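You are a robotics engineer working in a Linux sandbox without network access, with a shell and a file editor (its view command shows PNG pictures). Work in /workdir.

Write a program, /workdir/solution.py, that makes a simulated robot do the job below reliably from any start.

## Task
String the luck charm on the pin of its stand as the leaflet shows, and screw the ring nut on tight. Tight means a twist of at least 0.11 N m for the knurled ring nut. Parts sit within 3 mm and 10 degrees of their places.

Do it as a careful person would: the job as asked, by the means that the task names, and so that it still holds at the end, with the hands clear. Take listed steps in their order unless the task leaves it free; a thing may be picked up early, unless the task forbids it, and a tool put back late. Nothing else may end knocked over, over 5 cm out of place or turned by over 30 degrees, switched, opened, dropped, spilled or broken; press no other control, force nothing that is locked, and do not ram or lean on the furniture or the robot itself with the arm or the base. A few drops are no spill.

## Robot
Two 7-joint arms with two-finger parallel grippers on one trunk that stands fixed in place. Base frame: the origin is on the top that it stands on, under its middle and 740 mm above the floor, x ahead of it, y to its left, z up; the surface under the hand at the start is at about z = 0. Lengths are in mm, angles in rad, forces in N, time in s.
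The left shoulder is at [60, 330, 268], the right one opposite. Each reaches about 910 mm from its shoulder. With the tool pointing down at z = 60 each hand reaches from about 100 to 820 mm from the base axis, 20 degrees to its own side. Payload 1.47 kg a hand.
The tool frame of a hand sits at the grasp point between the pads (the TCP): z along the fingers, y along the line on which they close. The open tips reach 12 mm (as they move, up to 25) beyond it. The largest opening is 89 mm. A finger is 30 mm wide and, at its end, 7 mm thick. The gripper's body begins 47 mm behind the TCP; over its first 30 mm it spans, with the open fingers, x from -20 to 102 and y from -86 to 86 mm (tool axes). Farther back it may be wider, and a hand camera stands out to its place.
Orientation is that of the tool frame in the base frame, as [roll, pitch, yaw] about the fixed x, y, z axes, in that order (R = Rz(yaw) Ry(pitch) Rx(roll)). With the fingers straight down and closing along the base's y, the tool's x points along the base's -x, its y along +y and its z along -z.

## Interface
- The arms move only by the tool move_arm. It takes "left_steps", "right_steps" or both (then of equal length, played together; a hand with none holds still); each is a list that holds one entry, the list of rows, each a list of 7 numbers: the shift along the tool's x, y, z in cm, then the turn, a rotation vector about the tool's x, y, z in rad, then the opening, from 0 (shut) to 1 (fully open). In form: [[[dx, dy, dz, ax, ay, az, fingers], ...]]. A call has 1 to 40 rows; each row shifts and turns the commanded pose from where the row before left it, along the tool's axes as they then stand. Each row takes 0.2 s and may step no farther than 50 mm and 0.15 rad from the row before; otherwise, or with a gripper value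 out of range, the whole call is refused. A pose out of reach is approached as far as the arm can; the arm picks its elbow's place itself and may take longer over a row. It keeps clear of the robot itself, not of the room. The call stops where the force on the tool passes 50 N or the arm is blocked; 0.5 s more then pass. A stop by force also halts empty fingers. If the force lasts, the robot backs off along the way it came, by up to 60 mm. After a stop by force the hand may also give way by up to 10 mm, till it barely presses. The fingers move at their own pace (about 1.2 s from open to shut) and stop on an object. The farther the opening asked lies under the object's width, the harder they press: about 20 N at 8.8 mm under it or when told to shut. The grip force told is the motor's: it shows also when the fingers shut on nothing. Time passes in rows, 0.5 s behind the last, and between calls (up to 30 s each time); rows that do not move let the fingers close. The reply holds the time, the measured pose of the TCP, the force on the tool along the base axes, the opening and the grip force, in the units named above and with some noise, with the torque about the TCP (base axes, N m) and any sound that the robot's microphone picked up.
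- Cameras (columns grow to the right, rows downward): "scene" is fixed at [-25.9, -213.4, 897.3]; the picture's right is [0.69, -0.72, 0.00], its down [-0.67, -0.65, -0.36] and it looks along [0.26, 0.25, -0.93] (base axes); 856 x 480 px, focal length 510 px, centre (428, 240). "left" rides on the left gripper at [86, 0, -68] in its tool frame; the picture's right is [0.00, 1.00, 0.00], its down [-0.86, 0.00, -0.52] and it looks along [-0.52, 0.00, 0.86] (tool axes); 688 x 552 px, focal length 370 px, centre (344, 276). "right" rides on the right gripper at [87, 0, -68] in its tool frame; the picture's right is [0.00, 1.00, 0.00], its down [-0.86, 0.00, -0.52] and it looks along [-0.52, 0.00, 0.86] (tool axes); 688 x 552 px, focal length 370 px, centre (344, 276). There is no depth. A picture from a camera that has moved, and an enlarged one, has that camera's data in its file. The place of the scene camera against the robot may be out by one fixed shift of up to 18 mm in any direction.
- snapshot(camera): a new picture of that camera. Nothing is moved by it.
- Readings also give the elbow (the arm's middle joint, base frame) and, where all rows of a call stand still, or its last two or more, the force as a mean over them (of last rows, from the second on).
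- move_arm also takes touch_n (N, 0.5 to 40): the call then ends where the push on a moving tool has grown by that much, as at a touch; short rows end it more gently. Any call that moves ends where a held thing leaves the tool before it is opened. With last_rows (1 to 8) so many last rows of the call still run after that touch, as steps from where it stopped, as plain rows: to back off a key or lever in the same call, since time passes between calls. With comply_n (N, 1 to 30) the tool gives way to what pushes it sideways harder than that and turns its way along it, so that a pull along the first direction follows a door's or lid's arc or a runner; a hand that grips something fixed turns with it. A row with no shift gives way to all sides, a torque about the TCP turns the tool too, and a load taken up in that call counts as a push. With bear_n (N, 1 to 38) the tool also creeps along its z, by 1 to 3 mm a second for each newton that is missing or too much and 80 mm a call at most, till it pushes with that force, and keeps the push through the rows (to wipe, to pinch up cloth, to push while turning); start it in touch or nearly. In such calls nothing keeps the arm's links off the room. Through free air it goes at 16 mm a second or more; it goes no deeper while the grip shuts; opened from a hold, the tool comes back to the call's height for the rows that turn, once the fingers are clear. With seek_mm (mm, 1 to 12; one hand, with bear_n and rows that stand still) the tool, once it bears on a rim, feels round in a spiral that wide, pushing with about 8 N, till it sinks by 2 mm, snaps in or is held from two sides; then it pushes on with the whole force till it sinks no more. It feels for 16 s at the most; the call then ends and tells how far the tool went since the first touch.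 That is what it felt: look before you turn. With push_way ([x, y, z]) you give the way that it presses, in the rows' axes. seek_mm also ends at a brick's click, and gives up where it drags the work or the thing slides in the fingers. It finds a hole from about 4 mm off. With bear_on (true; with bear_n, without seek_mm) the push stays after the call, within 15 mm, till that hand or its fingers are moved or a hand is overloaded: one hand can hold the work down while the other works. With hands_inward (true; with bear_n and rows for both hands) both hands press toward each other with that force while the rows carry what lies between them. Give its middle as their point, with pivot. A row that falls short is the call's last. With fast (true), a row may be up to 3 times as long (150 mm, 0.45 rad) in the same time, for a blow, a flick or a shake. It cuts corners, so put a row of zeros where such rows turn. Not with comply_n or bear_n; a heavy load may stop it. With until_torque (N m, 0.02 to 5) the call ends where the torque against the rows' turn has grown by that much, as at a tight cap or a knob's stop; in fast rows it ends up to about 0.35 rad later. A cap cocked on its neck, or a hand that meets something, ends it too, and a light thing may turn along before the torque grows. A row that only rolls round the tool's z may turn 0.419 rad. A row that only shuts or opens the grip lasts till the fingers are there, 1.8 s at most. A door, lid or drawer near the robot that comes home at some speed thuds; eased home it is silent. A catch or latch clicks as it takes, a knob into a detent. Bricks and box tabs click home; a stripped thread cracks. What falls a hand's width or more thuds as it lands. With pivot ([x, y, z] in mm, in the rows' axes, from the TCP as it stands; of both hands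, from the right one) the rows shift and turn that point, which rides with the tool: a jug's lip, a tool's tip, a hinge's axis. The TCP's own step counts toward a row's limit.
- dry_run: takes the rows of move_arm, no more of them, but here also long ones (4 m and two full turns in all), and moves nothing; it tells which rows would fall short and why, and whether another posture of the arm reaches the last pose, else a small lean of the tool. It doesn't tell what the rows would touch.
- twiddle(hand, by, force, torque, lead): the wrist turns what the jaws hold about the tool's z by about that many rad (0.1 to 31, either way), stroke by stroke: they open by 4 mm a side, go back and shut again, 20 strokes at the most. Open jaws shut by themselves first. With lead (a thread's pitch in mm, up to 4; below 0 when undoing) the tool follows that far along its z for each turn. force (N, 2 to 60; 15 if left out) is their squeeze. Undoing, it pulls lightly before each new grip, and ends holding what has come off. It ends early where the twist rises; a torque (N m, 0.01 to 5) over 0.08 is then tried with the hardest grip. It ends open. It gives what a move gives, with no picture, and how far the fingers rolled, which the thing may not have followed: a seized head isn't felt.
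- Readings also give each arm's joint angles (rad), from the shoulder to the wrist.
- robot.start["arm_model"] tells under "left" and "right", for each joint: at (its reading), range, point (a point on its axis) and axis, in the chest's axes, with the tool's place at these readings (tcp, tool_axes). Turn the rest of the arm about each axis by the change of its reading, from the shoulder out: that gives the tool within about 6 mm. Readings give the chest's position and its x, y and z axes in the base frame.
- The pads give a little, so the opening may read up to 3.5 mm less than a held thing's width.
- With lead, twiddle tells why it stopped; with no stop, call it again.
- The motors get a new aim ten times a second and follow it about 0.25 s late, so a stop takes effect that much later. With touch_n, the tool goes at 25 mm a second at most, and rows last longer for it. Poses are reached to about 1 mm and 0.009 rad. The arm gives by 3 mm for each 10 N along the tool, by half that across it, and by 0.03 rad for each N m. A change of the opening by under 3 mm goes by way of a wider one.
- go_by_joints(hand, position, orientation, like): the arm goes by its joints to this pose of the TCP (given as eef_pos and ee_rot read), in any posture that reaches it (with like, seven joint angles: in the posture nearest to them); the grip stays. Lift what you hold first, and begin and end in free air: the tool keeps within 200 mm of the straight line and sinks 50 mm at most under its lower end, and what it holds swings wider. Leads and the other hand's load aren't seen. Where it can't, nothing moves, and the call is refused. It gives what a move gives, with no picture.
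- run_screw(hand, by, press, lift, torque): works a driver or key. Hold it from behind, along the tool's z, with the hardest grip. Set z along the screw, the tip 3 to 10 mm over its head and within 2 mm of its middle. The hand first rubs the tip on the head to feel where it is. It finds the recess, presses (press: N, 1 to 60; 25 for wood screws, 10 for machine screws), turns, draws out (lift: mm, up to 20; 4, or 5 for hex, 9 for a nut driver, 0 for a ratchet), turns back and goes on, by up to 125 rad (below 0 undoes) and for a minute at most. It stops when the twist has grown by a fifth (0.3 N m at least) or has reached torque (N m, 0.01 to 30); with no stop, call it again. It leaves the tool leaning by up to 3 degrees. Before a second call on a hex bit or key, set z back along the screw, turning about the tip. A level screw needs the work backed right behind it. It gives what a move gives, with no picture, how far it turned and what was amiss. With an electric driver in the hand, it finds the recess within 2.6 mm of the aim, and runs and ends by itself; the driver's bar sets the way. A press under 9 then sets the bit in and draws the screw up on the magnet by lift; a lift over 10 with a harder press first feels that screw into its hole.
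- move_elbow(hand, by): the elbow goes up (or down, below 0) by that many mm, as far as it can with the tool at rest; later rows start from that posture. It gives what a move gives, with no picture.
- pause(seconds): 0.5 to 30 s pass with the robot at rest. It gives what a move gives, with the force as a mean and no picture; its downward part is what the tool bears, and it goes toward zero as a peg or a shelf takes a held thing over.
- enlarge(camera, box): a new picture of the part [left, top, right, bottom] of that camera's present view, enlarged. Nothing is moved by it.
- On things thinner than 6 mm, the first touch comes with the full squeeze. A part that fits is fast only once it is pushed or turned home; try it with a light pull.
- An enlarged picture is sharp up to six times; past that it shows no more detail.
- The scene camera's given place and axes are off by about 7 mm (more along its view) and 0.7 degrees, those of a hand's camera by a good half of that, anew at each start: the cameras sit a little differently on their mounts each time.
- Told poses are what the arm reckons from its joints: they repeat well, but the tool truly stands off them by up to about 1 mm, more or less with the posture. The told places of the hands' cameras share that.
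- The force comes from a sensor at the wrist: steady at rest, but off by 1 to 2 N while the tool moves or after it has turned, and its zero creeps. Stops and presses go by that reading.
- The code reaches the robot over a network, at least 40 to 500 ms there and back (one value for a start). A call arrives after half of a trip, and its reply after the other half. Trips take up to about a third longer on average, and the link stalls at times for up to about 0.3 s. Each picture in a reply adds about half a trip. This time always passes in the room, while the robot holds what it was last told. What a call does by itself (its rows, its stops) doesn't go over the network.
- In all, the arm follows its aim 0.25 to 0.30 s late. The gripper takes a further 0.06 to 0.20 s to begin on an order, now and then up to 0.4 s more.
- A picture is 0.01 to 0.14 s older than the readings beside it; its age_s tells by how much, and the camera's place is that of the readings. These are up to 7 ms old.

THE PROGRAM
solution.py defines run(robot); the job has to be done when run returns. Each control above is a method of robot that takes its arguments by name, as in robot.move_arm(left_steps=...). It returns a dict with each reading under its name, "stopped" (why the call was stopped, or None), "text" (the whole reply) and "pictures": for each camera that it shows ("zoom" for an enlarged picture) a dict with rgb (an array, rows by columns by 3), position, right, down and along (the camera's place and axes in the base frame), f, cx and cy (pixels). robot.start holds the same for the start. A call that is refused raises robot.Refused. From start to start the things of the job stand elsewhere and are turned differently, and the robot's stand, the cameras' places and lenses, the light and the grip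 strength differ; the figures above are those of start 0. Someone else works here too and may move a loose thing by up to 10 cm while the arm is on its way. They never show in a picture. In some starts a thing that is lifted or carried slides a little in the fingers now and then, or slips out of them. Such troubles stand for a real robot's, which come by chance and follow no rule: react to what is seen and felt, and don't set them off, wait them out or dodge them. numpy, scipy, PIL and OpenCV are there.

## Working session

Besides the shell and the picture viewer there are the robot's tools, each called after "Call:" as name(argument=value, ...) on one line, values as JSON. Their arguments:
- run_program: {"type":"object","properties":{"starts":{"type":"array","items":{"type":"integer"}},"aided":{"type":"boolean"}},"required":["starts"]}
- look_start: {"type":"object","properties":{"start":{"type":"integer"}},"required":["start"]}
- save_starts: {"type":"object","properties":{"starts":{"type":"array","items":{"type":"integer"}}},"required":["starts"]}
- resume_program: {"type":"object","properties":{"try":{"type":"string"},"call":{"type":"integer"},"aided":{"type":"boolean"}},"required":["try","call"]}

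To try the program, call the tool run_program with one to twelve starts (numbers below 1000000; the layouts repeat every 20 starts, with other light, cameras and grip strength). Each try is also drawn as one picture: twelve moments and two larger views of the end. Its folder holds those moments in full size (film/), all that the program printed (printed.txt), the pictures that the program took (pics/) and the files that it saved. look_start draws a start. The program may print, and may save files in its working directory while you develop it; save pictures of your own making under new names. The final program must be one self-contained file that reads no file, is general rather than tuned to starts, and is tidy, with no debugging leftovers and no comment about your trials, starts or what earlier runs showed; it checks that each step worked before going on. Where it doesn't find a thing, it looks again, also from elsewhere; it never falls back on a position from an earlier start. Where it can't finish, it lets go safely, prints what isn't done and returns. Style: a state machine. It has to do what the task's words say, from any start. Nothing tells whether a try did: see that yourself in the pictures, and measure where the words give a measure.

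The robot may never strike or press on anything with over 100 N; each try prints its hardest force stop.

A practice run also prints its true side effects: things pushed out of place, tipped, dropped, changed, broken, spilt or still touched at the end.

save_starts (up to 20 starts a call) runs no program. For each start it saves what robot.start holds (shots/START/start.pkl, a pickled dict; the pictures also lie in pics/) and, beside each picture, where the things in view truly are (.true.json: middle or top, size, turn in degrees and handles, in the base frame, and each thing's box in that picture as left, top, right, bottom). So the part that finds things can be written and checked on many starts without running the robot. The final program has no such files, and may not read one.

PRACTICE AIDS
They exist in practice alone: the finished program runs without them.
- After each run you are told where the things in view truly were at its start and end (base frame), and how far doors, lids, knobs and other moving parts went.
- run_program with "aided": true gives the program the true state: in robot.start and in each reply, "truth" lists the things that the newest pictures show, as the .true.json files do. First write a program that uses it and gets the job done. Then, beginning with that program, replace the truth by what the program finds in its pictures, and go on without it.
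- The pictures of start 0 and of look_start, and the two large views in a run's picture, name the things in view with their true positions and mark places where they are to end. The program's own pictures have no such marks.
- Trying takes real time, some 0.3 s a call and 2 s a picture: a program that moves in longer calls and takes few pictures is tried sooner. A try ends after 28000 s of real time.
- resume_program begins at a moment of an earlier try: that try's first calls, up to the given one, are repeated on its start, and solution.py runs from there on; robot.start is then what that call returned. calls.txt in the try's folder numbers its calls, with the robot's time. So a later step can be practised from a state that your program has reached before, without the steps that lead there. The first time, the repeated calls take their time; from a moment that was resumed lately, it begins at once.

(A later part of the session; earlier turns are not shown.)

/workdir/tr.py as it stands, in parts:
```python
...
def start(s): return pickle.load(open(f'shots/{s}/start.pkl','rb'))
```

View /workdir/v/leaf.png

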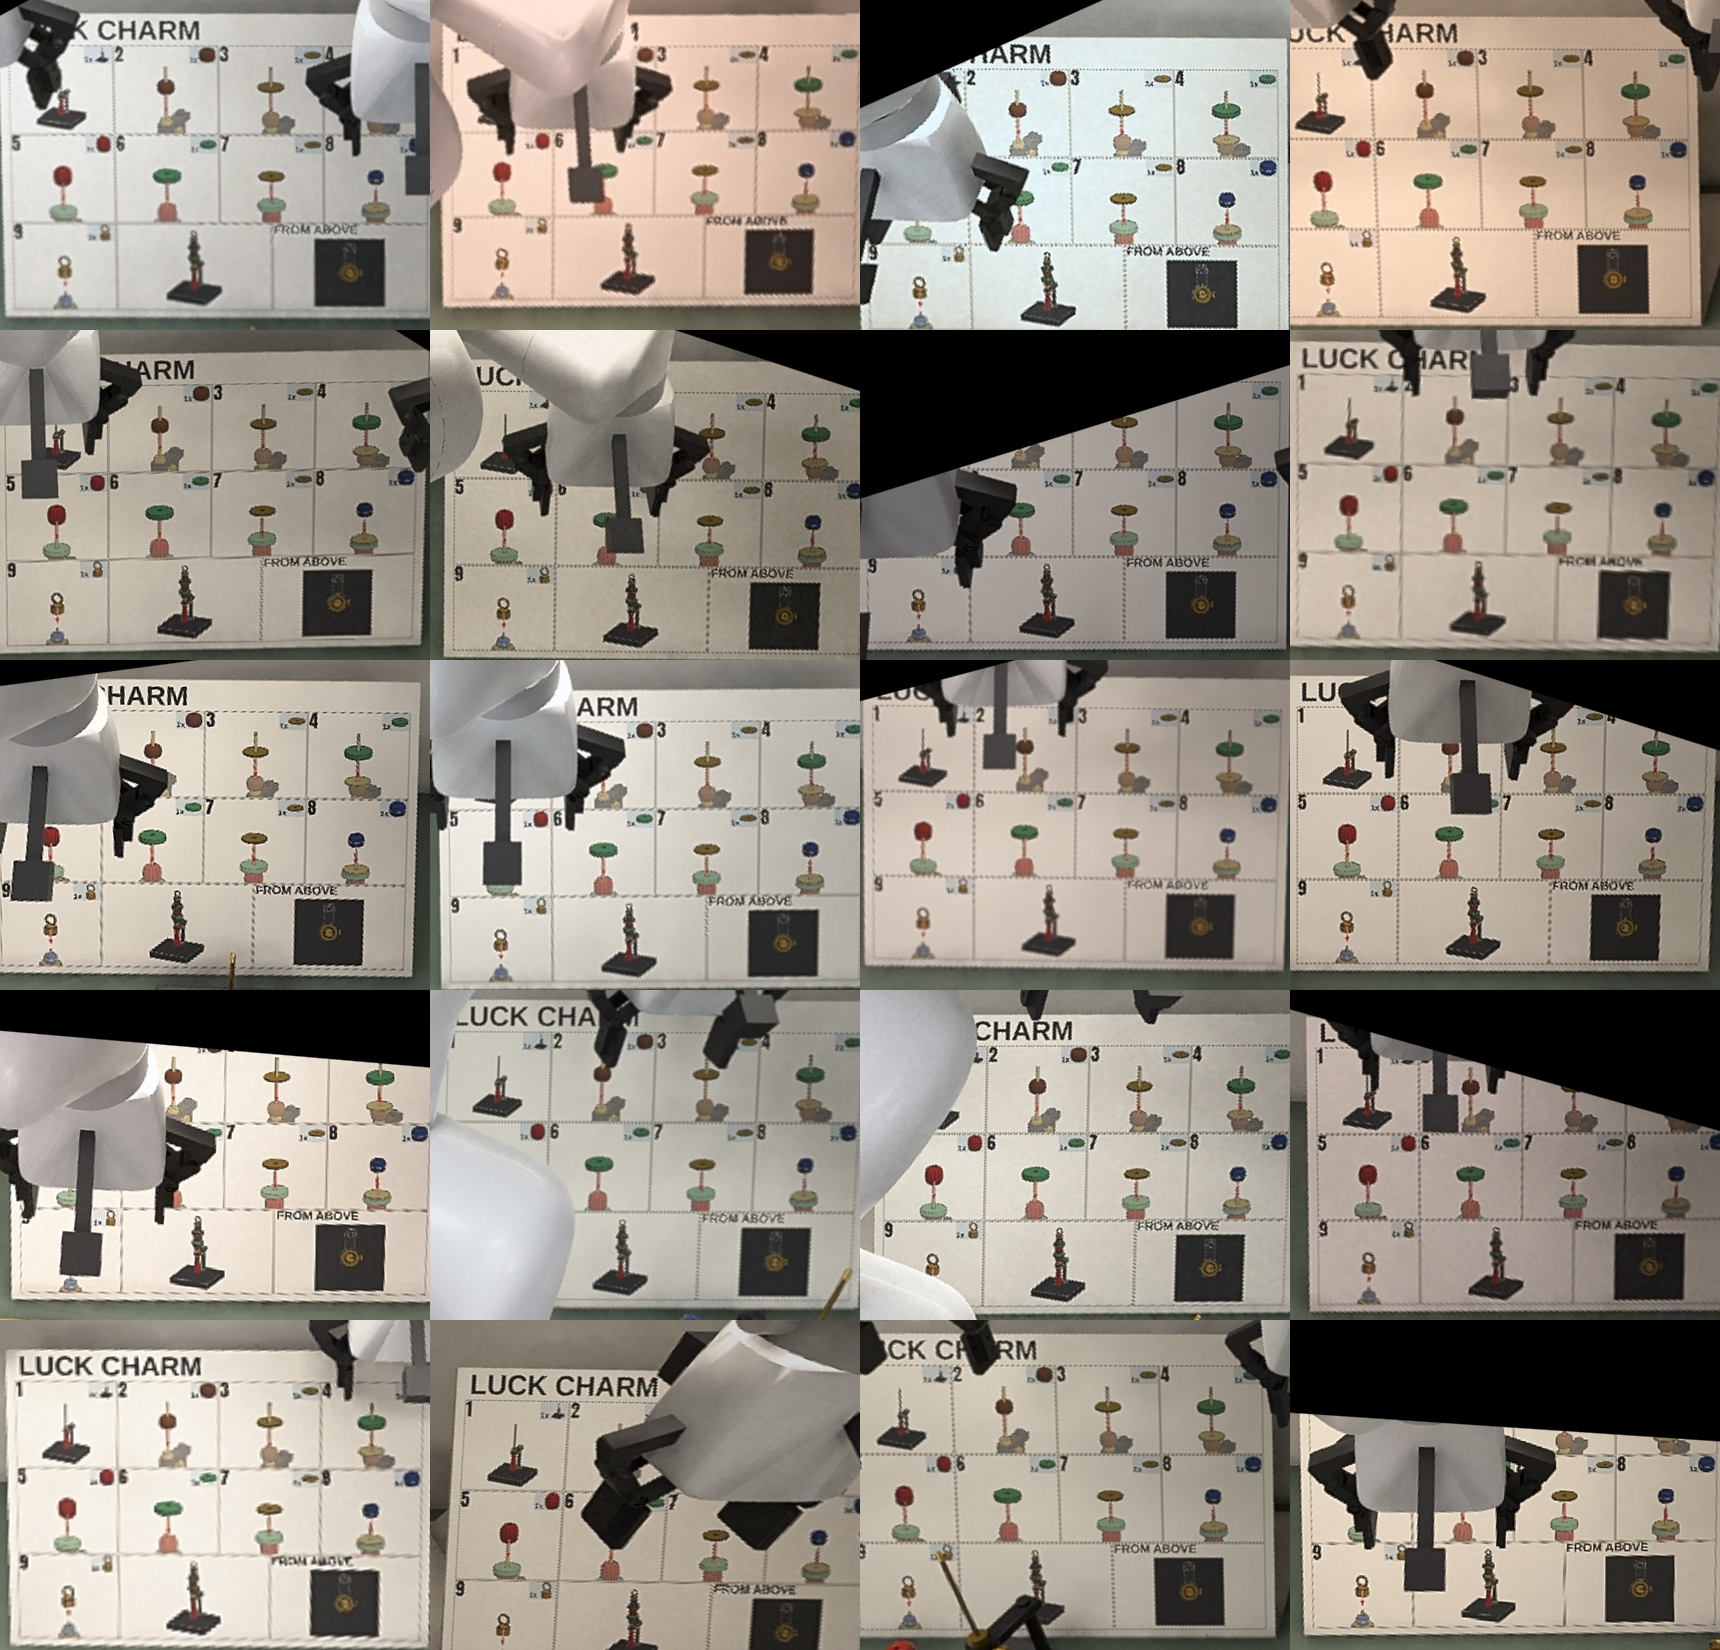

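```bash
cd /workdir; cat > solution.py <<'E'
import numpy as np, pickle
from scipy.spatial.transform import Rotation as Ro
def pose(r,h): return np.array(r[h+'_eef_pos'],float), Ro.from_euler('xyz',r[h+'_ee_rot']).as_matrix()
def down(yaw,tilt=0): return Ro.from_euler('z',yaw).as_matrix()@np.diag([-1.,1,-1])@Ro.from_euler('y',tilt).as_matrix()
class B:
    def __init__(s,robot): s.robot=robot; s.r=robot.start; s.g={'left':1,'right':1}
    def go(s,h,p,R=None,g=None,**k):
        p0,R0=pose(s.r,h); p=np.array(p,float)
        if R is None: R=R0
        if g is not None: s.g[h]=g
        w=Ro.from_matrix(R0.T@R).as_rotvec()
        n=int(max(1,np.ceil(np.linalg.norm(p-p0)/40),np.ceil(np.linalg.norm(w)/0.14)))
        rows=[];Rc=R0
        for i in range(n):
            rows.append([*(Rc.T@(p-p0)/n/10),*(w/n),s.g[h]]); Rc=Rc@Ro.from_rotvec(w/n).as_matrix()
        s.r=s.robot.move_arm(**{h+'_steps':[[list(map(float,r)) for r in rows]]},**k)
        print(h,p,s.r[h+'_eef_pos'],s.r[h+'_ee_rot'],s.r['stopped'],s.r['clock'],list(s.r.get('pictures',{})),s.r[h+'_joint angles'])
        return s.r
def run(robot):
    T={}
    for t in robot.start['truth']: T.setdefault(t['name'],t)
    b=B(robot)
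    st=np.array(T['stringing stand']['centre'])
    r=b.go('left',[300,250,300],down(0)); print(r['text']); print(r.keys())
    b.go('right',[st[0],-200,300],down(0))
    b.go('right',[st[0]+60,-60,300],down(0,-0.3))
    r=robot.snapshot(camera='right'); print(r['text'])
    r=robot.enlarge(camera='right',box=[150,50,450,250]); print(r['text']); print({k:v if k!='rgb' else v.shape for k,v in r['pictures']['zoom'].items()})
    b.go('right',[st[0],st[1],240],down(0))
    robot.snapshot(camera='right')
    r=robot.enlarge(camera='right',box=[284,290,404,390]); print({k:v if k!='rgb' else v.shape for k,v in r['pictures']['zoom'].items()})
    robot.enlarge(camera='right',box=[244,140,444,300])
    b.go('right',[st[0],-200,260],down(0))
    for n in ['large brass coin','jade disc','knurled ring nut']:
        c=T[n]['centre']
        if n[0]=='k': 
            b.go('right',[c[0]-30,c[1]-60,110],down(0.8))
        else:
            b.go('right',[c[0],c[1],75],down(0))
        p=robot.snapshot(camera='right')['pictures']['right']
        d=c-p['position']; u=p['cx']+p['f']*d@p['right']/(d@p['along']); v=p['cy']+p['f']*d@p['down']/(d@p['along'])
        robot.enlarge(camera='right',box=[int(u-70),int(v-56),int(u+70),int(v+56)])
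    for n in ['lacquer bead','rosewood bead','porcelain bead']:
        c=T[n]['centre']
        b.go('left',[c[0],c[1],120],down(-0.8))
        b.go('left',[c[0],c[1],65],down(-0.8))
        p=robot.snapshot(camera='left')['pictures']['left']
        d=c-p['position']; u=p['cx']+p['f']*d@p['right']/(d@p['along']); v=p['cy']+p['f']*d@p['down']/(d@p['along'])
        robot.enlarge(camera='left',box=[int(u-70),int(v-56),int(u+70),int(v+56)])
        b.go('left',[c[0],c[1],120],down(-0.8))
E
```

```text
(no output)
```

Call:
run_program(starts=[0], aided=true)

```text
start 0: the program ran to its end; ended at 39 s after 34 calls; force stops 0; side effects: none; picture: runs/002_start0/film.png
truly, at the start (base frame, mm): stringing stand middle [245.0, -15.0, 106.0], turned 168.0 degrees; rosewood bead middle [367.0, 256.0, 9.0], turned -83.0 degrees; large brass coin middle [235.0, -150.0, 19.0], turned -90.0 degrees; jade disc middle [305.0, -150.0, 23.0], turned -90.0 degrees; lacquer bead middle [285.0, 221.0, 21.0], turned 12.0 degrees; jade disc middle [305.0, -225.0, 23.0], turned -90.0 degrees; large brass coin middle [235.0, -225.0, 19.0], turned -90.0 degrees; porcelain bead middle [173.0, 255.0, 9.0], turned 151.0 degrees; knurled ring nut middle [351.0, -90.0, 19.0], turned 176.0 degrees; luck charm leaflet middle [477.0, -54.0, 133.0], turned -90.0 degrees; coin board middle [270.0, -215.0, 11.0], turned -90.0 degrees; amber bead middle [308.0, 149.0, 18.0], turned -92.0 degrees; bead board middle [275.0, 215.0, 4.0], turned -92.0 degrees; onyx bead middle [243.0, 281.0, 17.0], turned -92.0 degrees
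truly, at the end (base frame, mm): stringing stand middle [245.0, -15.0, 106.0], turned 168.0 degrees; rosewood bead middle [367.0, 256.0, 9.0], turned -83.0 degrees; large brass coin middle [235.0, -150.0, 19.0], turned -90.0 degrees; jade disc middle [305.0, -150.0, 23.0], turned -90.0 degrees; lacquer bead middle [234.0, 165.0, 21.0], turned 12.0 degrees; jade disc middle [305.0, -225.0, 23.0], turned -90.0 degrees; large brass coin middle [235.0, -225.0, 19.0], turned -90.0 degrees; porcelain bead middle [173.0, 255.0, 9.0], turned 151.0 degrees; knurled ring nut middle [351.0, -90.0, 19.0], turned 176.0 degrees; onyx bead middle [243.0, 281.0, 17.0], turned -92.0 degrees; coin board middle [270.0, -215.0, 11.0], turned -90.0 degrees; bead board middle [275.0, 215.0, 4.0], turned -92.0 degrees; luck charm leaflet middle [477.0, -54.0, 133.0], turned -90.0 degrees; amber bead middle [308.0, 149.0, 18.0], turned -92.0 degrees
 [1.314, -0.553, -0.269, 2.372, -0.433, 1.194, -1.93]
taken
2.29 times; it has an f, cx and cy of its own
{'position': array([201.5, -60.5, 339.8]), 'right': array([-0.0026,  1.    , -0.0024]), 'down': array([0.6673, 0.0036, 0.7448]), 'along': array([ 7.448e-01,  4.000e-04, -6.673e-01]), 'f': 847.6, 'cx': 444.9, 'cy': 565.0, 'age_s': 0.041, 'rgb': (552, 688, 3)}
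right [245. -15. 240.] [245.0, -15.2, 240.0] [3.14, 0.005, 3.142] None 8.3 [] [1.415, -0.386, -0.335, 2.367, -0.141, 1.141, -1.979]
{'position': array([157. , -16.4, 307.4]), 'right': array([-0.0021,  1.    ,  0.0041]), 'down': array([ 8.530e-01, -4.000e-04,  5.219e-01]), 'along': array([ 0.5219,  0.0046, -0.853 ]), 'f': 2040.2, 'cx': 344.0, 'cy': -77.3, 'age_s': 0.05, 'rgb': (552, 688, 3)}
right [ 245. -200.  260.] [245.1, -200.6, 259.6] [3.137, 0.002, -3.141] None 12.0 [] [1.203, -1.023, -0.405, 2.644, -0.342, 1.482, -2.129]
right [ 235. -150.   75.] [234.0, -150.9, 74.9] [-3.138, -0.007, 3.141] None 14.1 [] [1.267, -0.55, -0.583, 2.974, -0.459, 0.702, -2.023]
right [ 305. -150.   75.] [303.9, -149.4, 74.9] [3.139, 0.0, -3.142] None 17.2 [] [1.335, -0.353, -0.773, 2.81, -0.415, 0.63, -2.204]
right [ 321. -150.  110.] [322.0, -149.7, 110.1] [3.142, 0.0, -2.346] None 21.2 [] [1.445, -0.478, -0.881, 2.717, -0.511, 0.812, -2.946]
left [285. 221. 120.] [285.0, 221.4, 120.8] [-3.14, -0.003, 2.339] None 24.3 [] [1.157, -0.84, -0.771, 2.892, -0.648, 1.033, -2.99]
left [285. 221.  65.] [285.0, 221.2, 64.6] [3.142, -0.004, 2.342] None 25.6 [] [1.292, -0.707, -1.038, 2.943, -0.867, 0.826, -2.883]
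left [285. 221. 120.] [284.7, 220.9, 119.6] [3.14, 0.009, 2.342] None 27.9 [] [1.23, -0.911, -0.85, 2.896, -0.738, 1.075, -2.918]
left [367. 256. 120.] [367.7, 256.0, 119.5] [3.14, -0.002, 2.344] None 29.7 [] [1.435, -0.878, -1.178, 2.66, -0.908, 1.129, -2.998]
left [367. 256.  65.] [366.7, 255.7, 66.2] [-3.14, 0.0, 2.337] None 31.0 [] [1.527, -0.784, -1.395, 2.702, -1.033, 0.942, -2.964]
left [367. 256. 120.] [366.6, 256.1, 119.6] [-3.142, 0.003, 2.339] None 33.4 [] [1.424, -0.88, -1.173, 2.665, -0.906, 1.124, -3.007]
left [173. 255. 120.] [208.0, 254.3, 120.4] [-3.141, -0.001, 2.347] None 35.4 [] [1.178, -1.517, -0.803, 3.093, -0.801, 1.552, -2.793]
left [173. 255.  65.] [208.2, 254.5, 120.6] [-3.141, -0.003, 2.347] None 36.5 [] [1.18, -1.513, -0.803, 3.091, -0.801, 1.552, -2.793]
left [173. 255. 120.] [208.2, 254.5, 120.6] [-3.141, -0.003, 2.347] None 38.8 [] [1.18, -1.513, -0.803, 3.091, -0.801, 1.552, -2.793]
```

```bash
cd /workdir; ls runs/002_start0 runs/002_start0/pics | tr '\n' ' '; head -30 runs/002_start0/printed.txt; head -5 runs/002_start0/calls.txt | cut -c1-300
cat > mont.py <<'E'
import sys,numpy as np,cv2
def mont(files,out,cols=3,w=560):
    ims=[]
    for f in files:
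        im=cv2.imread(f) if isinstance(f,str) else f
        h=int(w*552/688); s=min(w/im.shape[1],h/im.shape[0])
        r=cv2.resize(im,None,fx=s,fy=s,interpolation=cv2.INTER_AREA if s<1 else cv2.INTER_CUBIC)
        c=np.zeros((h,w,3),np.uint8); c[:r.shape[0],:r.shape[1]]=r[:h,:w]
        if isinstance(f,str): cv2.putText(c,f.split('/')[-1],(4,14),0,0.45,(0,255,255),1)
        ims.append(c)
    while len(ims)%cols: ims.append(ims[0]*0)
    cv2.imwrite(out,np.vstack([np.hstack(ims[i:i+cols]) for i in range(0,len(ims),cols)]))
if __name__=='__main__': mont(sys.argv[3:],'v/m.png',int(sys.argv[1]),int(sys.argv[2]))
E
python3 mont.py 3 600 $(ls runs/002_start0/pics/*.png | grep -v 000_ | head -11)
```

```text
runs/002_start0: calls.txt film film.png pics printed.txt solution.py  runs/002_start0/pics: 000_left.json 000_left.png 000_right.json 000_right.png 000_scene.json 000_scene.png 005_right.json 005_right.png 006_zoom.json 006_zoom.png 008_right.json 008_right.png 009_zoom.json 009_zoom.png 010_zoom.json 010_zoom.png 014_right.json 014_right.png 015_zoom.json 015_zoom.png 018_right.json 018_right.png 019_zoom.json 019_zoom.png 021_right.json 021_right.png 022_zoom.json 022_zoom.png 026_left.json 026_left.png 027_zoom.json 027_zoom.png 032_left.json 032_left.png 033_zoom.json 033_zoom.png 038_left.json 038_left.png 039_zoom.json 039_zoom.png left [300. 250. 300.] [299.6, 249.8, 299.2] [-3.14, 0.0, -3.14] None 2.0 [] [0.709, -0.833, -0.26, 2.484, -0.19, 1.473, -2.592]
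clock: 2.0
left_eef_pos: [299.6, 249.8, 299.2]
left_ee_rot: [-3.14, 0.0, -3.14]
left_ft_force: [-0.2, 0.0, 0.2]
left_wrist_torque: [0.0, -0.03, 0.0]
left_width: 88.7
left_grip_force: 0.0
left_joint angles: [0.709, -0.833, -0.26, 2.484, -0.19, 1.473, -2.592]
left_elbow: [-69.9, 459.0, 503.1]
right_eef_pos: [397.0, -237.9, 273.8]
right_ee_rot: [-3.142, 0.0, -3.142]
right_ft_force: [0.0, -0.1, 0.0]
right_wrist_torque: [0.01, -0.01, 0.0]
right_width: 88.7
right_grip_force: 0.1
right_joint angles: [1.316, -0.7, -0.812, 2.302, -0.496, 1.389, -2.409]
right_elbow: [56.1, -495.0, 515.8]
left joints allow a turn about the tool's z of: [1.92, -5.76]
chest position: [-0.2, -0.1, 268.0]
chest axes: [[1.0, 0.0001, 0.0], [-0.0001, 1.0, 0.0], [0.0, 0.0, 1.0]]
dict_keys(['stopped', 'text', 'clock', 'left_eef_pos', 'left_ee_rot', 'left_ft_force', 'left_wrist_torque', 'left_width', 'left_grip_force', 'left_joint angles', 'left_elbow', 'right_eef_pos', 'right_ee_rot', 'right_ft_force', 'right_wrist_torque', 'right_width', 'right_grip_force', 'right_joint angles', 'right_elbow', "left joints allow a turn about the tool's z of", 'chest position', 'chest axes', 'truth', 'pictures'])
right [ 245. -200.  300.] [244.4, -200.5, 298.8] [-3.14, 0.005, -3.141] None 3.7 [] [1.244, -1.004, -0.375, 2.524, -0.321, 1.585, -2.112]
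right [305. -60. 300.] [304.9, -59.4, 300.7] [-3.138, 0.295, -3.14] None 5.5 [] [1.314, -0.553, -0.269, 2.372, -0.433, 1.194, -1.93]
taken
2.29 times; it has an f, cx and cy of its own
{'position': array([201.5, -60.5, 339.8]), 'right': array([-0.0026,  1.    , -0.0024]), 'down': array([0.6673, 0.0036, 0.7448]), 'along': array([ 7.448e-01,  4.000e-04, -6.673e-01]), 'f': 847.6, 'cx': 444.9, 'cy': 565.0, 'age_s': 0.041, 'rgb': (552, 688, 3)}
right [245. -15. 240.] [245.0, -15.2, 240.0] [3.14, 0.005, 3.142] None 8.3 [] [1.415, -0.386, -0.335, 2.367, -0.141, 1.141, -1.979]
{'position': array([157. , -16.4, 307.4]), 'right': array([-0.0021,  1.    ,  0.0041]), 'down': array([ 8.530e-01, -4.000e-04,  5.219e-01]), 'along': array([ 0.5219,  0.0046, -0.853 ]), 'f': 2040.2, 'cx': 344.0, 'cy': -77.3, 'age_s': 0.05, 'rgb': (552, 688, 3)}
right [ 245. -200.  260.] [245.1, -200.6, 259.6] [3.137, 0.002, -3.141] None 12.0 [] [1.203, -1.023, -0.405, 2.644, -0.342, 1.482, -2.129]
1 2.0 s move_arm
2 3.7 s move_arm
3 5.5 s move_arm
4 5.9 s snapshot
5 6.6 s enlarge
```

View /workdir/v/m.png

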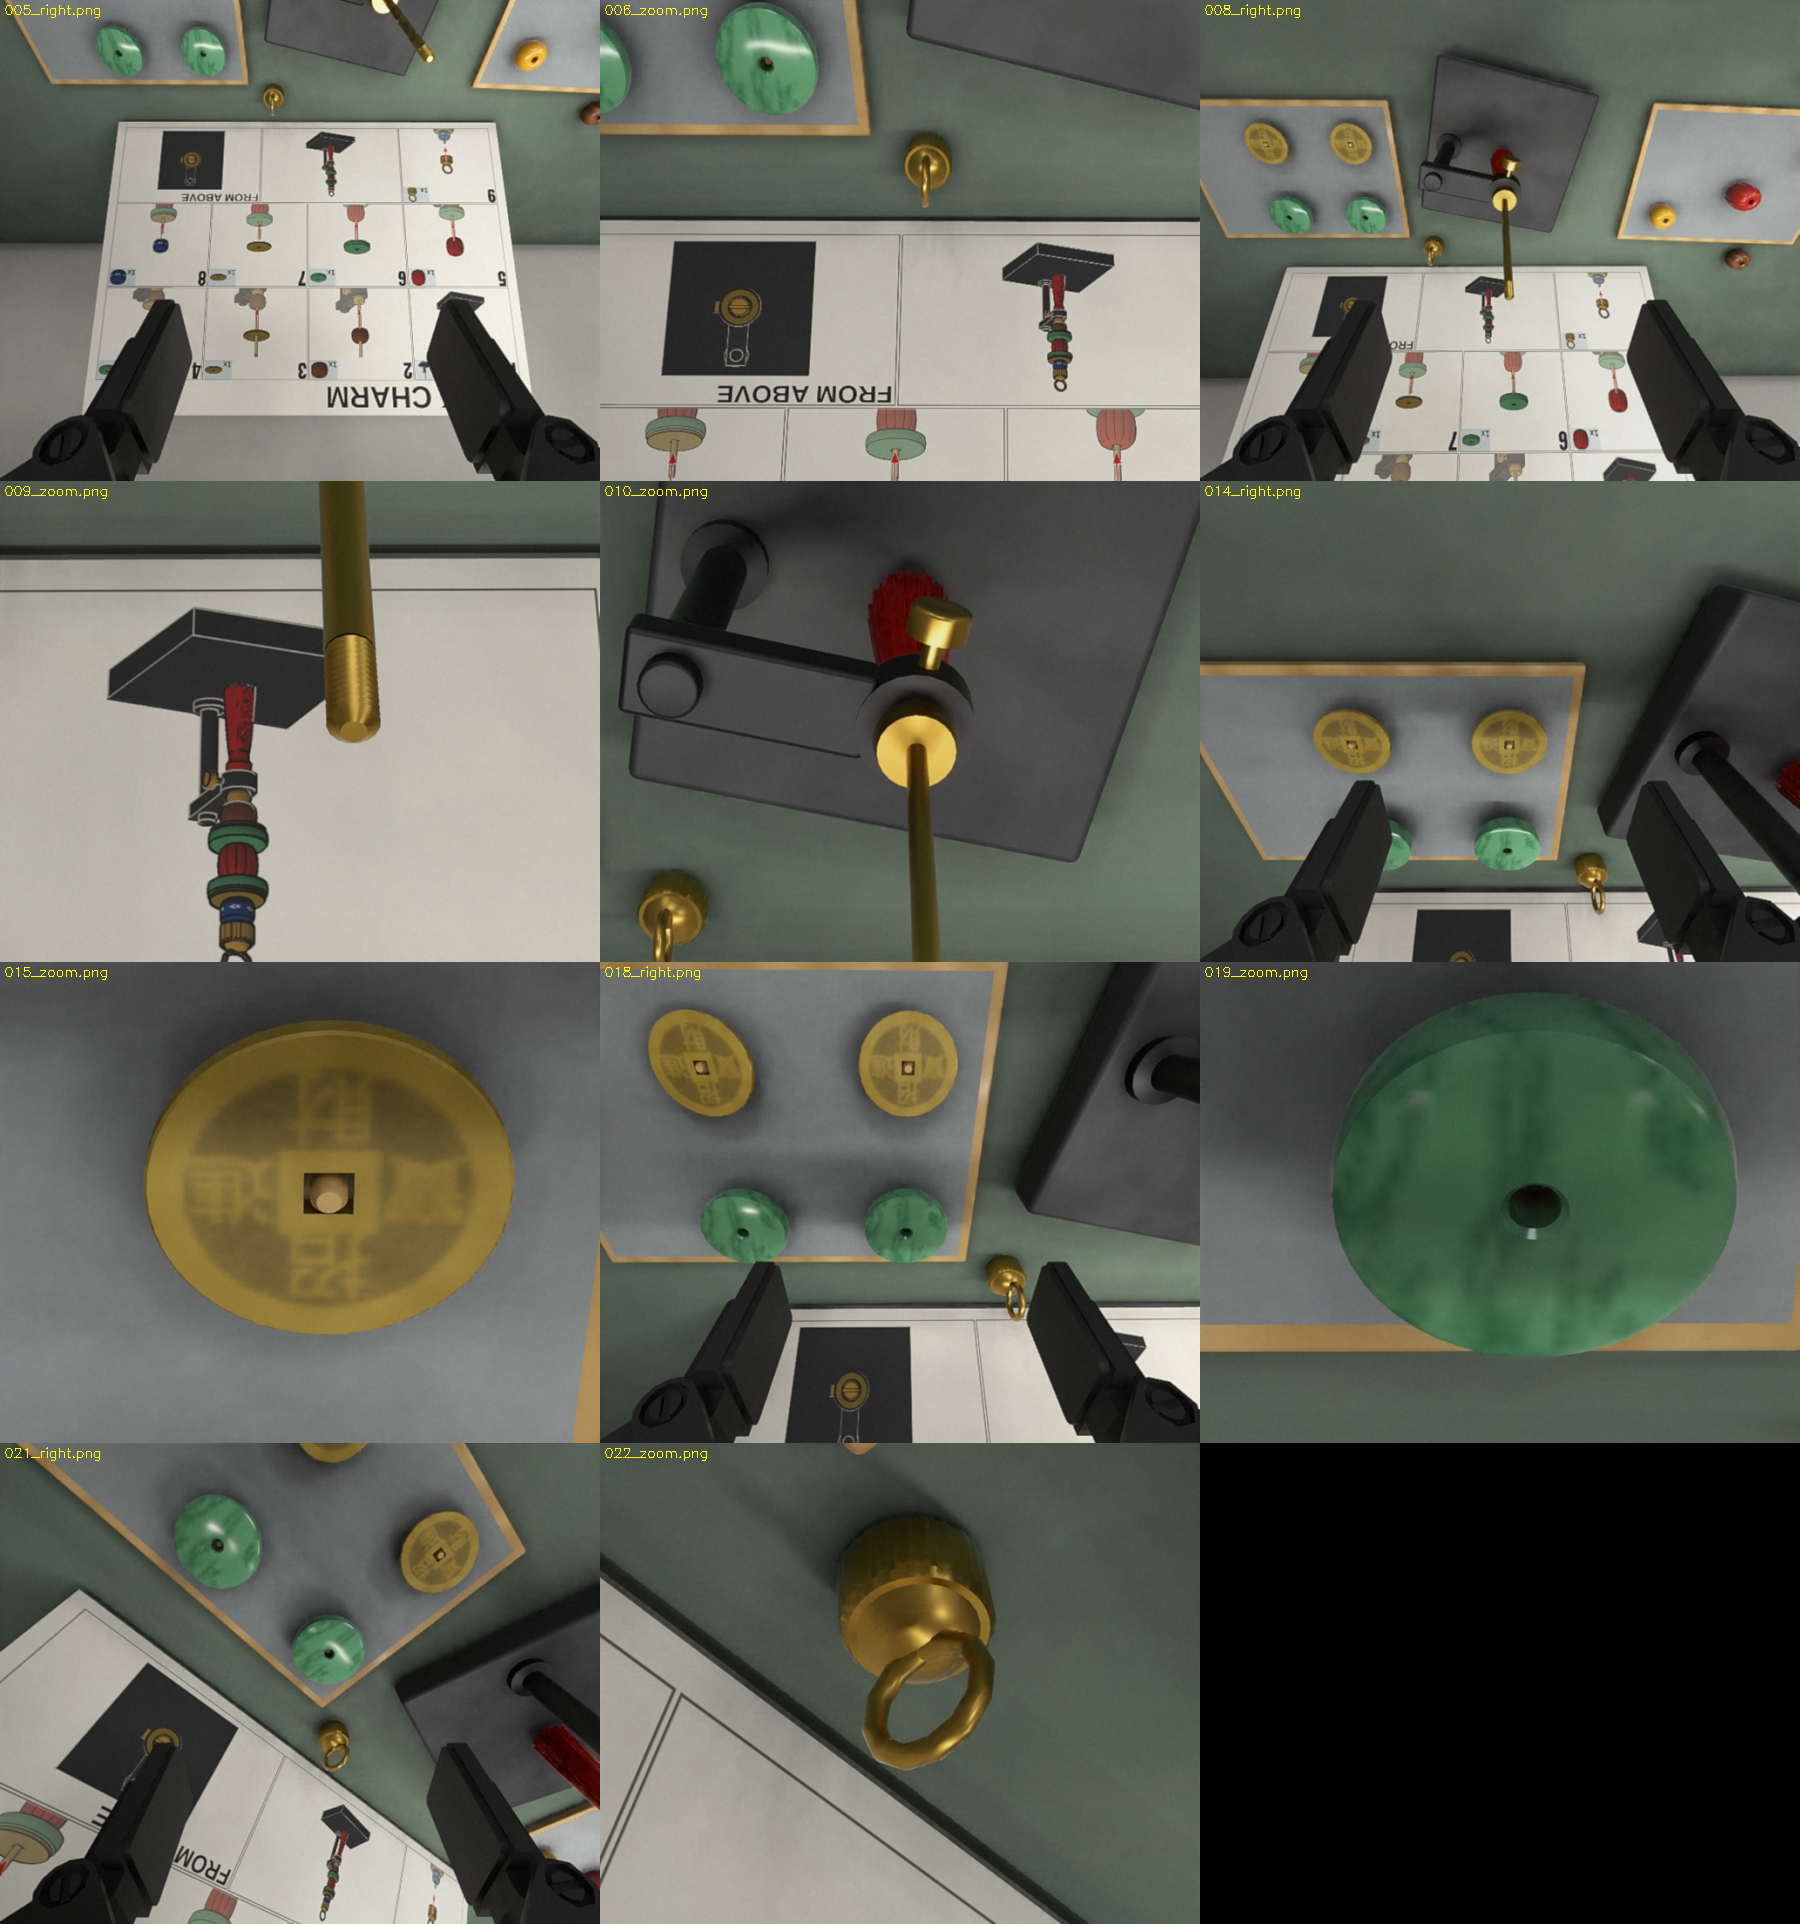

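```bash
cd /workdir; P=runs/002_start0/pics; python3 mont.py 3 500 $P/026_left.png $P/032_left.png $P/033_zoom.png; cat $P/009_zoom.json $P/010_zoom.json; python3 -c "
import json,numpy as np
def ray(f,u,v):
    p={k:np.array(x) for k,x in json.load(open(f)).items()}
    return p['position'],p['along']+p['right']*(u-p['cx'])/p['f']+p['down']*(v-p['cy'])/p['f'],p['f']
s=688/600
o,d,f=ray('$P/009_zoom.json',354*s,(731-481)*s); t=(212-o[2])/d[2]; print(o+t*d, 53*s*t/f, 26*s*t/f)
o,d,f=ray('$P/010_zoom.json',316*s,(750-481)*s)
for z in (110,115,120,125): t=(z-o[2])/d[2]; print(o+t*d,80*s*t/f)
"
```

```text
{"position": [157.0, -16.4, 307.4], "right": [-0.0021, 1.0, 0.0041], "down": [0.853, -0.0004, 0.5219], "along": [0.5219, 0.0046, -0.853], "f": 2040.2, "cx": 344.0, "cy": -77.3, "age_s": 0.05}{"position": [157.0, -16.4, 307.4], "right": [-0.0021, 1.0, 0.0041], "down": [0.8529, -0.0003, 0.522], "along": [0.522, 0.0046, -0.8529], "f": 1271.4, "cx": 344.0, "cy": 468.6, "age_s": 0.042}[241.63153759 -12.02049098 212.        ] 3.7403015050742323 1.834864889281699
[246.08165629 -12.30238505 110.        ] 15.504910376341991
[243.82528202 -12.40617469 115.        ] 15.112182149990877
[241.56890774 -12.50996433 120.        ] 14.719453923639763
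[239.31253347 -12.61375396 125.        ] 14.326725697288648
```

View /workdir/v/m.png

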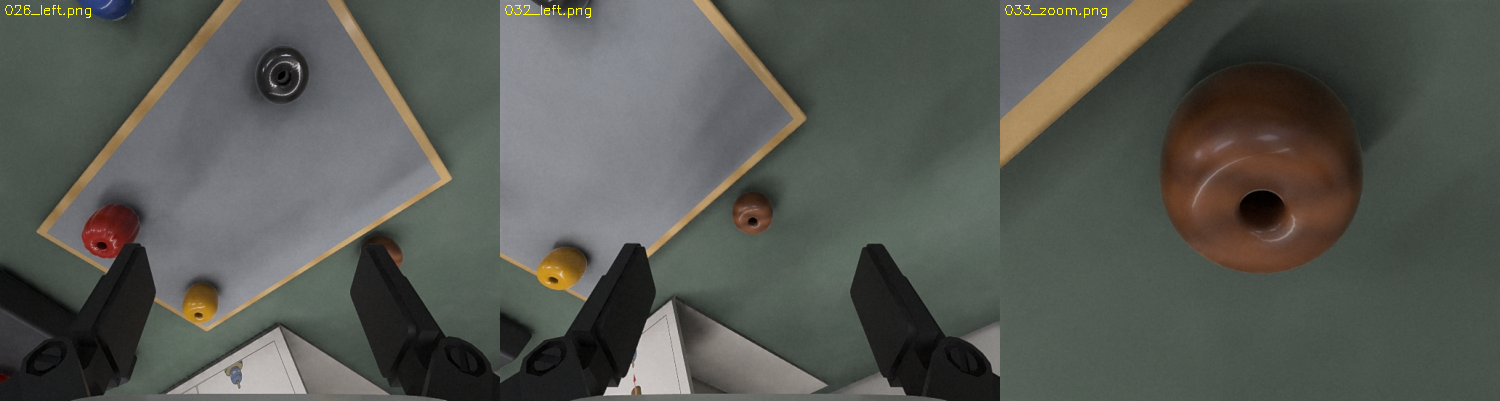

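View /workdir/runs/002_start0/film.png

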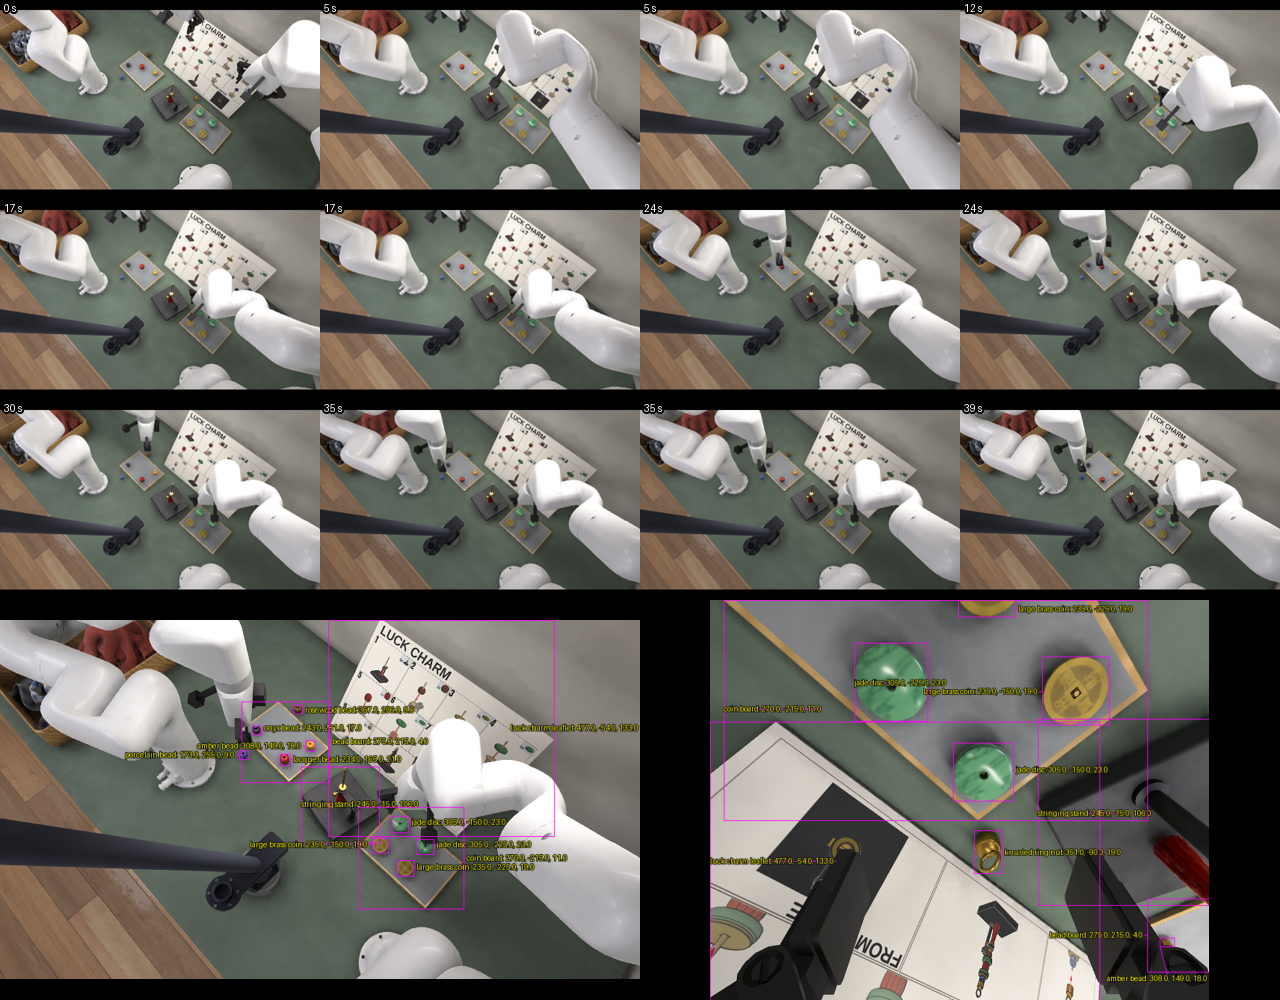

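```bash
cd /workdir; python3 - <<'E'
s=open('solution.py').read()
s=s[:s.index('def run(')]
open('explib.py','w').write(s)
s+='''
def run(robot):
    T={}
    for t in robot.start['truth']: T.setdefault(t['name'],t)
    b=B(robot)
    st=np.array(T['stringing stand']['centre'])
    b.go('left',[300,350,300],down(0))
    b.go('right',[st[0],st[1],290],down(0.6))
    def raw(rows,**k):
        p0,R0=pose(b.r,'right')
        b.r=robot.move_arm(right_steps=[rows],**k)
        p,R=pose(b.r,'right')
        print('raw',np.round(np.sum(rows,0)[:3]*10,2),np.round(R0.T@(p-p0),2),np.round(Ro.from_matrix(R0.T@R).as_rotvec(),4),b.r['right_ft_force'],b.r['right_width'],b.r['clock'],b.r['stopped'])
    for i in range(4): raw([[0,0,0,0,0,0,1]])
    for i in range(5): raw([[0.03,0,0,0,0,0,1]])
    for i in range(5): raw([[-0.03,0,0,0,0,0,1]])
    for i in range(4): raw([[0,0.1,0,0,0,0,1]])
    for i in range(4): raw([[0,-0.1,0,0,0,0,1]])
    for i in range(4): raw([[0,0,0.3,0,0,0,1]])
    for i in range(3): raw([[0,0,-1,0,0,0,1]])
    for i in range(3): raw([[0,0,0.1,0,0,0,1]]*10,touch_n=3)
    for i in range(2):
        raw([[0,0,-3,0,0,0,1]]); raw([[0,0,0,0,0,0,1]]*3); raw([[0,0,3,0,0,0,1]]); raw([[0,0,0,0,0,0,1]]*3)
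    r=robot.dry_run(right_steps=[[[0,-30,20,0,0,0,1],[20,0,0,0,0,0,1]]]); print(r['text'],r.keys())
    r=robot.dry_run(right_steps=[[[0,0,0,0,0,3,1],[0,0,0,0,0,3,1]]]); print(r['text'])
    r=robot.dry_run(right_steps=[[[0,0,1,0,0,0,1]]]); print(r['text'])
    tip=np.array([st[0],st[1],212.])
    for yaw,off in [(0.6,(0,0,45)),(0.6,(45,0,45)),(0.6,(-20,0,35)),(-0.6,(0,0,45)),(1.8,(0,0,45)),(1.8,(0,30,65))]:
        b.go('right',tip+Ro.from_euler('z',yaw).apply(off),down(yaw))
        p=robot.snapshot(camera='right')['pictures']['right']
        pp,R=pose(b.r,'right'); print(R.T@(p['position']-pp),R.T@p['along'],R.T@p['right'])
        for c in (tip,tip-[0,0,93]):
            d=c-p['position']; u=p['cx']+p['f']*d@p['right']/(d@p['along']); v=p['cy']+p['f']*d@p['down']/(d@p['along'])
            r=robot.enlarge(camera='right',box=[int(u-70),int(v-56),int(u+70),int(v+56)])
    print(r.keys())
    b.go('right',[st[0],-150,280],down(0,-0.4))
    for g in (0.6,0.42,0.25,0):
        raw([[0,0,0,0,0,0,g]]); robot.snapshot(camera='right')
'''
open('solution.py','w').write(s)
E
```

```text
(no output)
```

Call:
run_program(starts=[0], aided=true)

```text
start 0: the program ran to its end; ended at 91 s after 78 calls; force stops 0; side effects: none; picture: runs/003_start0/film.png
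truly, at the start (base frame, mm): stringing stand middle [245.0, -15.0, 106.0], turned 168.0 degrees; rosewood bead middle [367.0, 256.0, 9.0], turned -83.0 degrees; large brass coin middle [235.0, -150.0, 19.0], turned -90.0 degrees; jade disc middle [305.0, -150.0, 23.0], turned -90.0 degrees; lacquer bead middle [285.0, 221.0, 21.0], turned 12.0 degrees; jade disc middle [305.0, -225.0, 23.0], turned -90.0 degrees; large brass coin middle [235.0, -225.0, 19.0], turned -90.0 degrees; porcelain bead middle [173.0, 255.0, 9.0], turned 151.0 degrees; knurled ring nut middle [351.0, -90.0, 19.0], turned 176.0 degrees; luck charm leaflet middle [477.0, -54.0, 133.0], turned -90.0 degrees; coin board middle [270.0, -215.0, 11.0], turned -90.0 degrees; amber bead middle [308.0, 149.0, 18.0], turned -92.0 degrees; bead board middle [275.0, 215.0, 4.0], turned -92.0 degrees; onyx bead middle [243.0, 281.0, 17.0], turned -92.0 degrees
truly, at the end (base frame, mm): stringing stand middle [211.0, 39.0, 106.0], turned 162.0 degrees; rosewood bead middle [367.0, 256.0, 9.0], turned -83.0 degrees; large brass coin middle [235.0, -150.0, 19.0], turned -90.0 degrees; jade disc middle [305.0, -150.0, 23.0], turned -90.0 degrees; lacquer bead middle [285.0, 221.0, 21.0], turned 12.0 degrees; jade disc middle [305.0, -225.0, 23.0], turned -90.0 degrees; large brass coin middle [235.0, -225.0, 19.0], turned -90.0 degrees; porcelain bead middle [173.0, 255.0, 9.0], turned 151.0 degrees; knurled ring nut middle [351.0, -90.0, 19.0], turned 176.0 degrees; coin board middle [270.0, -215.0, 11.0], turned -90.0 degrees; onyx bead middle [243.0, 281.0, 17.0], turned -92.0 degrees; luck charm leaflet middle [477.0, -54.0, 133.0], turned -90.0 degrees; bead board middle [275.0, 215.0, 4.0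], turned -92.0 degrees; amber bead middle [308.0, 149.0, 18.0], turned -92.0 degrees
0 30] [ 0.22 -0.43 29.8 ] [0. 0. 0.] [0.1, -0.3, 0.0] 88.7 54.2 None
raw [0 0 0] [ 0.28 -0.05 -0.1 ] [ 0.     0.    -0.002] [0.3, 0.0, 0.0] 88.7 55.7 None
every row is in reach dict_keys(['stopped', 'text', 'every row is in reach', 'truth', 'pictures'])
every row is in reach
every row is in reach
right [245. -15. 257.] [245.6, -14.4, 256.8] [-3.14, -0.002, -2.545] None 58.1 [] [1.721, -0.449, -0.588, 2.314, -0.258, 1.223, -2.468]
[ 8.81140236e+01 -7.32401392e-02 -6.77238768e+01] [-0.51838152  0.00174972  0.85516325] [ 2.25280023e-03  1.00001432e+00 -7.88169511e-04]
right [282.14010267  10.4089113  257.        ] [282.2, 10.3, 256.8] [3.142, 0.003, -2.54] None 60.9 [] [1.738, -0.302, -0.674, 2.197, -0.202, 1.187, -2.578]
[ 87.9704651    0.33869681 -67.56435861] [-5.19660207e-01  7.67457542e-04  8.54362581e-01] [ 1.41659444e-03  9.99958720e-01 -1.11578039e-04]
right [228.4932877  -26.29284947 247.        ] [227.8, -27.2, 246.5] [-3.14, 0.003, -2.54] None 63.8 [] [1.719, -0.522, -0.559, 2.398, -0.29, 1.21, -2.416]
[ 8.71387337e+01  5.19077814e-02 -6.83618928e+01] [-0.51606445  0.00097254  0.85655158] [2.00249633e-03 9.99995600e-01 1.35378593e-06]
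right [245. -15. 257.] [245.7, -14.1, 257.6] [-3.138, 0.0, 2.543] None 67.9 [] [1.497, -0.398, -0.401, 2.313, -0.162, 1.206, -1.36]
[ 87.16683522  -1.11267537 -68.19644266] [-0.51754902  0.00189853  0.8556987 ] [ 2.04779748e-03  1.00002341e+00 -8.92735743e-04]
right [245. -15. 257.] [244.8, -15.1, 257.2] [3.138, 0.007, -1.344] None 74.0 [] [2.623, -1.201, -1.009, 2.234, -0.925, 1.735, -3.06]
[ 86.70130162   1.37733355 -68.40407334] [-0.5140112  -0.00136375  0.8577197 ] [6.57688048e-04 9.99957391e-01 1.88785942e-03]
right [215.78457107 -21.81606284 277.        ] [215.9, -22.2, 277.7] [-3.137, -0.003, -1.337] None 76.7 [] [2.625, -1.162, -0.932, 2.246, -0.852, 1.754, -3.012]
[ 86.93152371   1.12027358 -67.74537012] [-0.51619503  0.00198875  0.85655517] [ 0.00144741  1.00004904 -0.00138852]
dict_keys(['stopped', 'text', '4.91 times; it has an f, cx and cy of its own', 'truth', 'pictures'])
right [ 245. -150.  280.] [244.3, -150.0, 279.6] [3.138, 0.398, 3.135] None 82.0 [] [1.88, -1.192, -0.452, 2.667, -0.815, 1.66, -1.485]
raw [0. 0. 0.] [-0.21  0.   -0.24] [ 0.0016  0.     -0.0009] [0.2, 0.1, 0.2] 52.8 83.7 None
raw [0. 0. 0.] [0. 0. 0.] [0. 0. 0.] [-0.1, 0.0, 0.2] 36.9 85.7 None
raw [0. 0. 0.] [0. 0. 0.] [0. 0. 0.] [0.0, -0.1, 0.2] 22.0 87.8 None
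raw [0 0 0] [ 0.04 -0.    0.09] [0. 0. 0.] [0.0, 0.0, 0.3] 0.0 89.8 None
```

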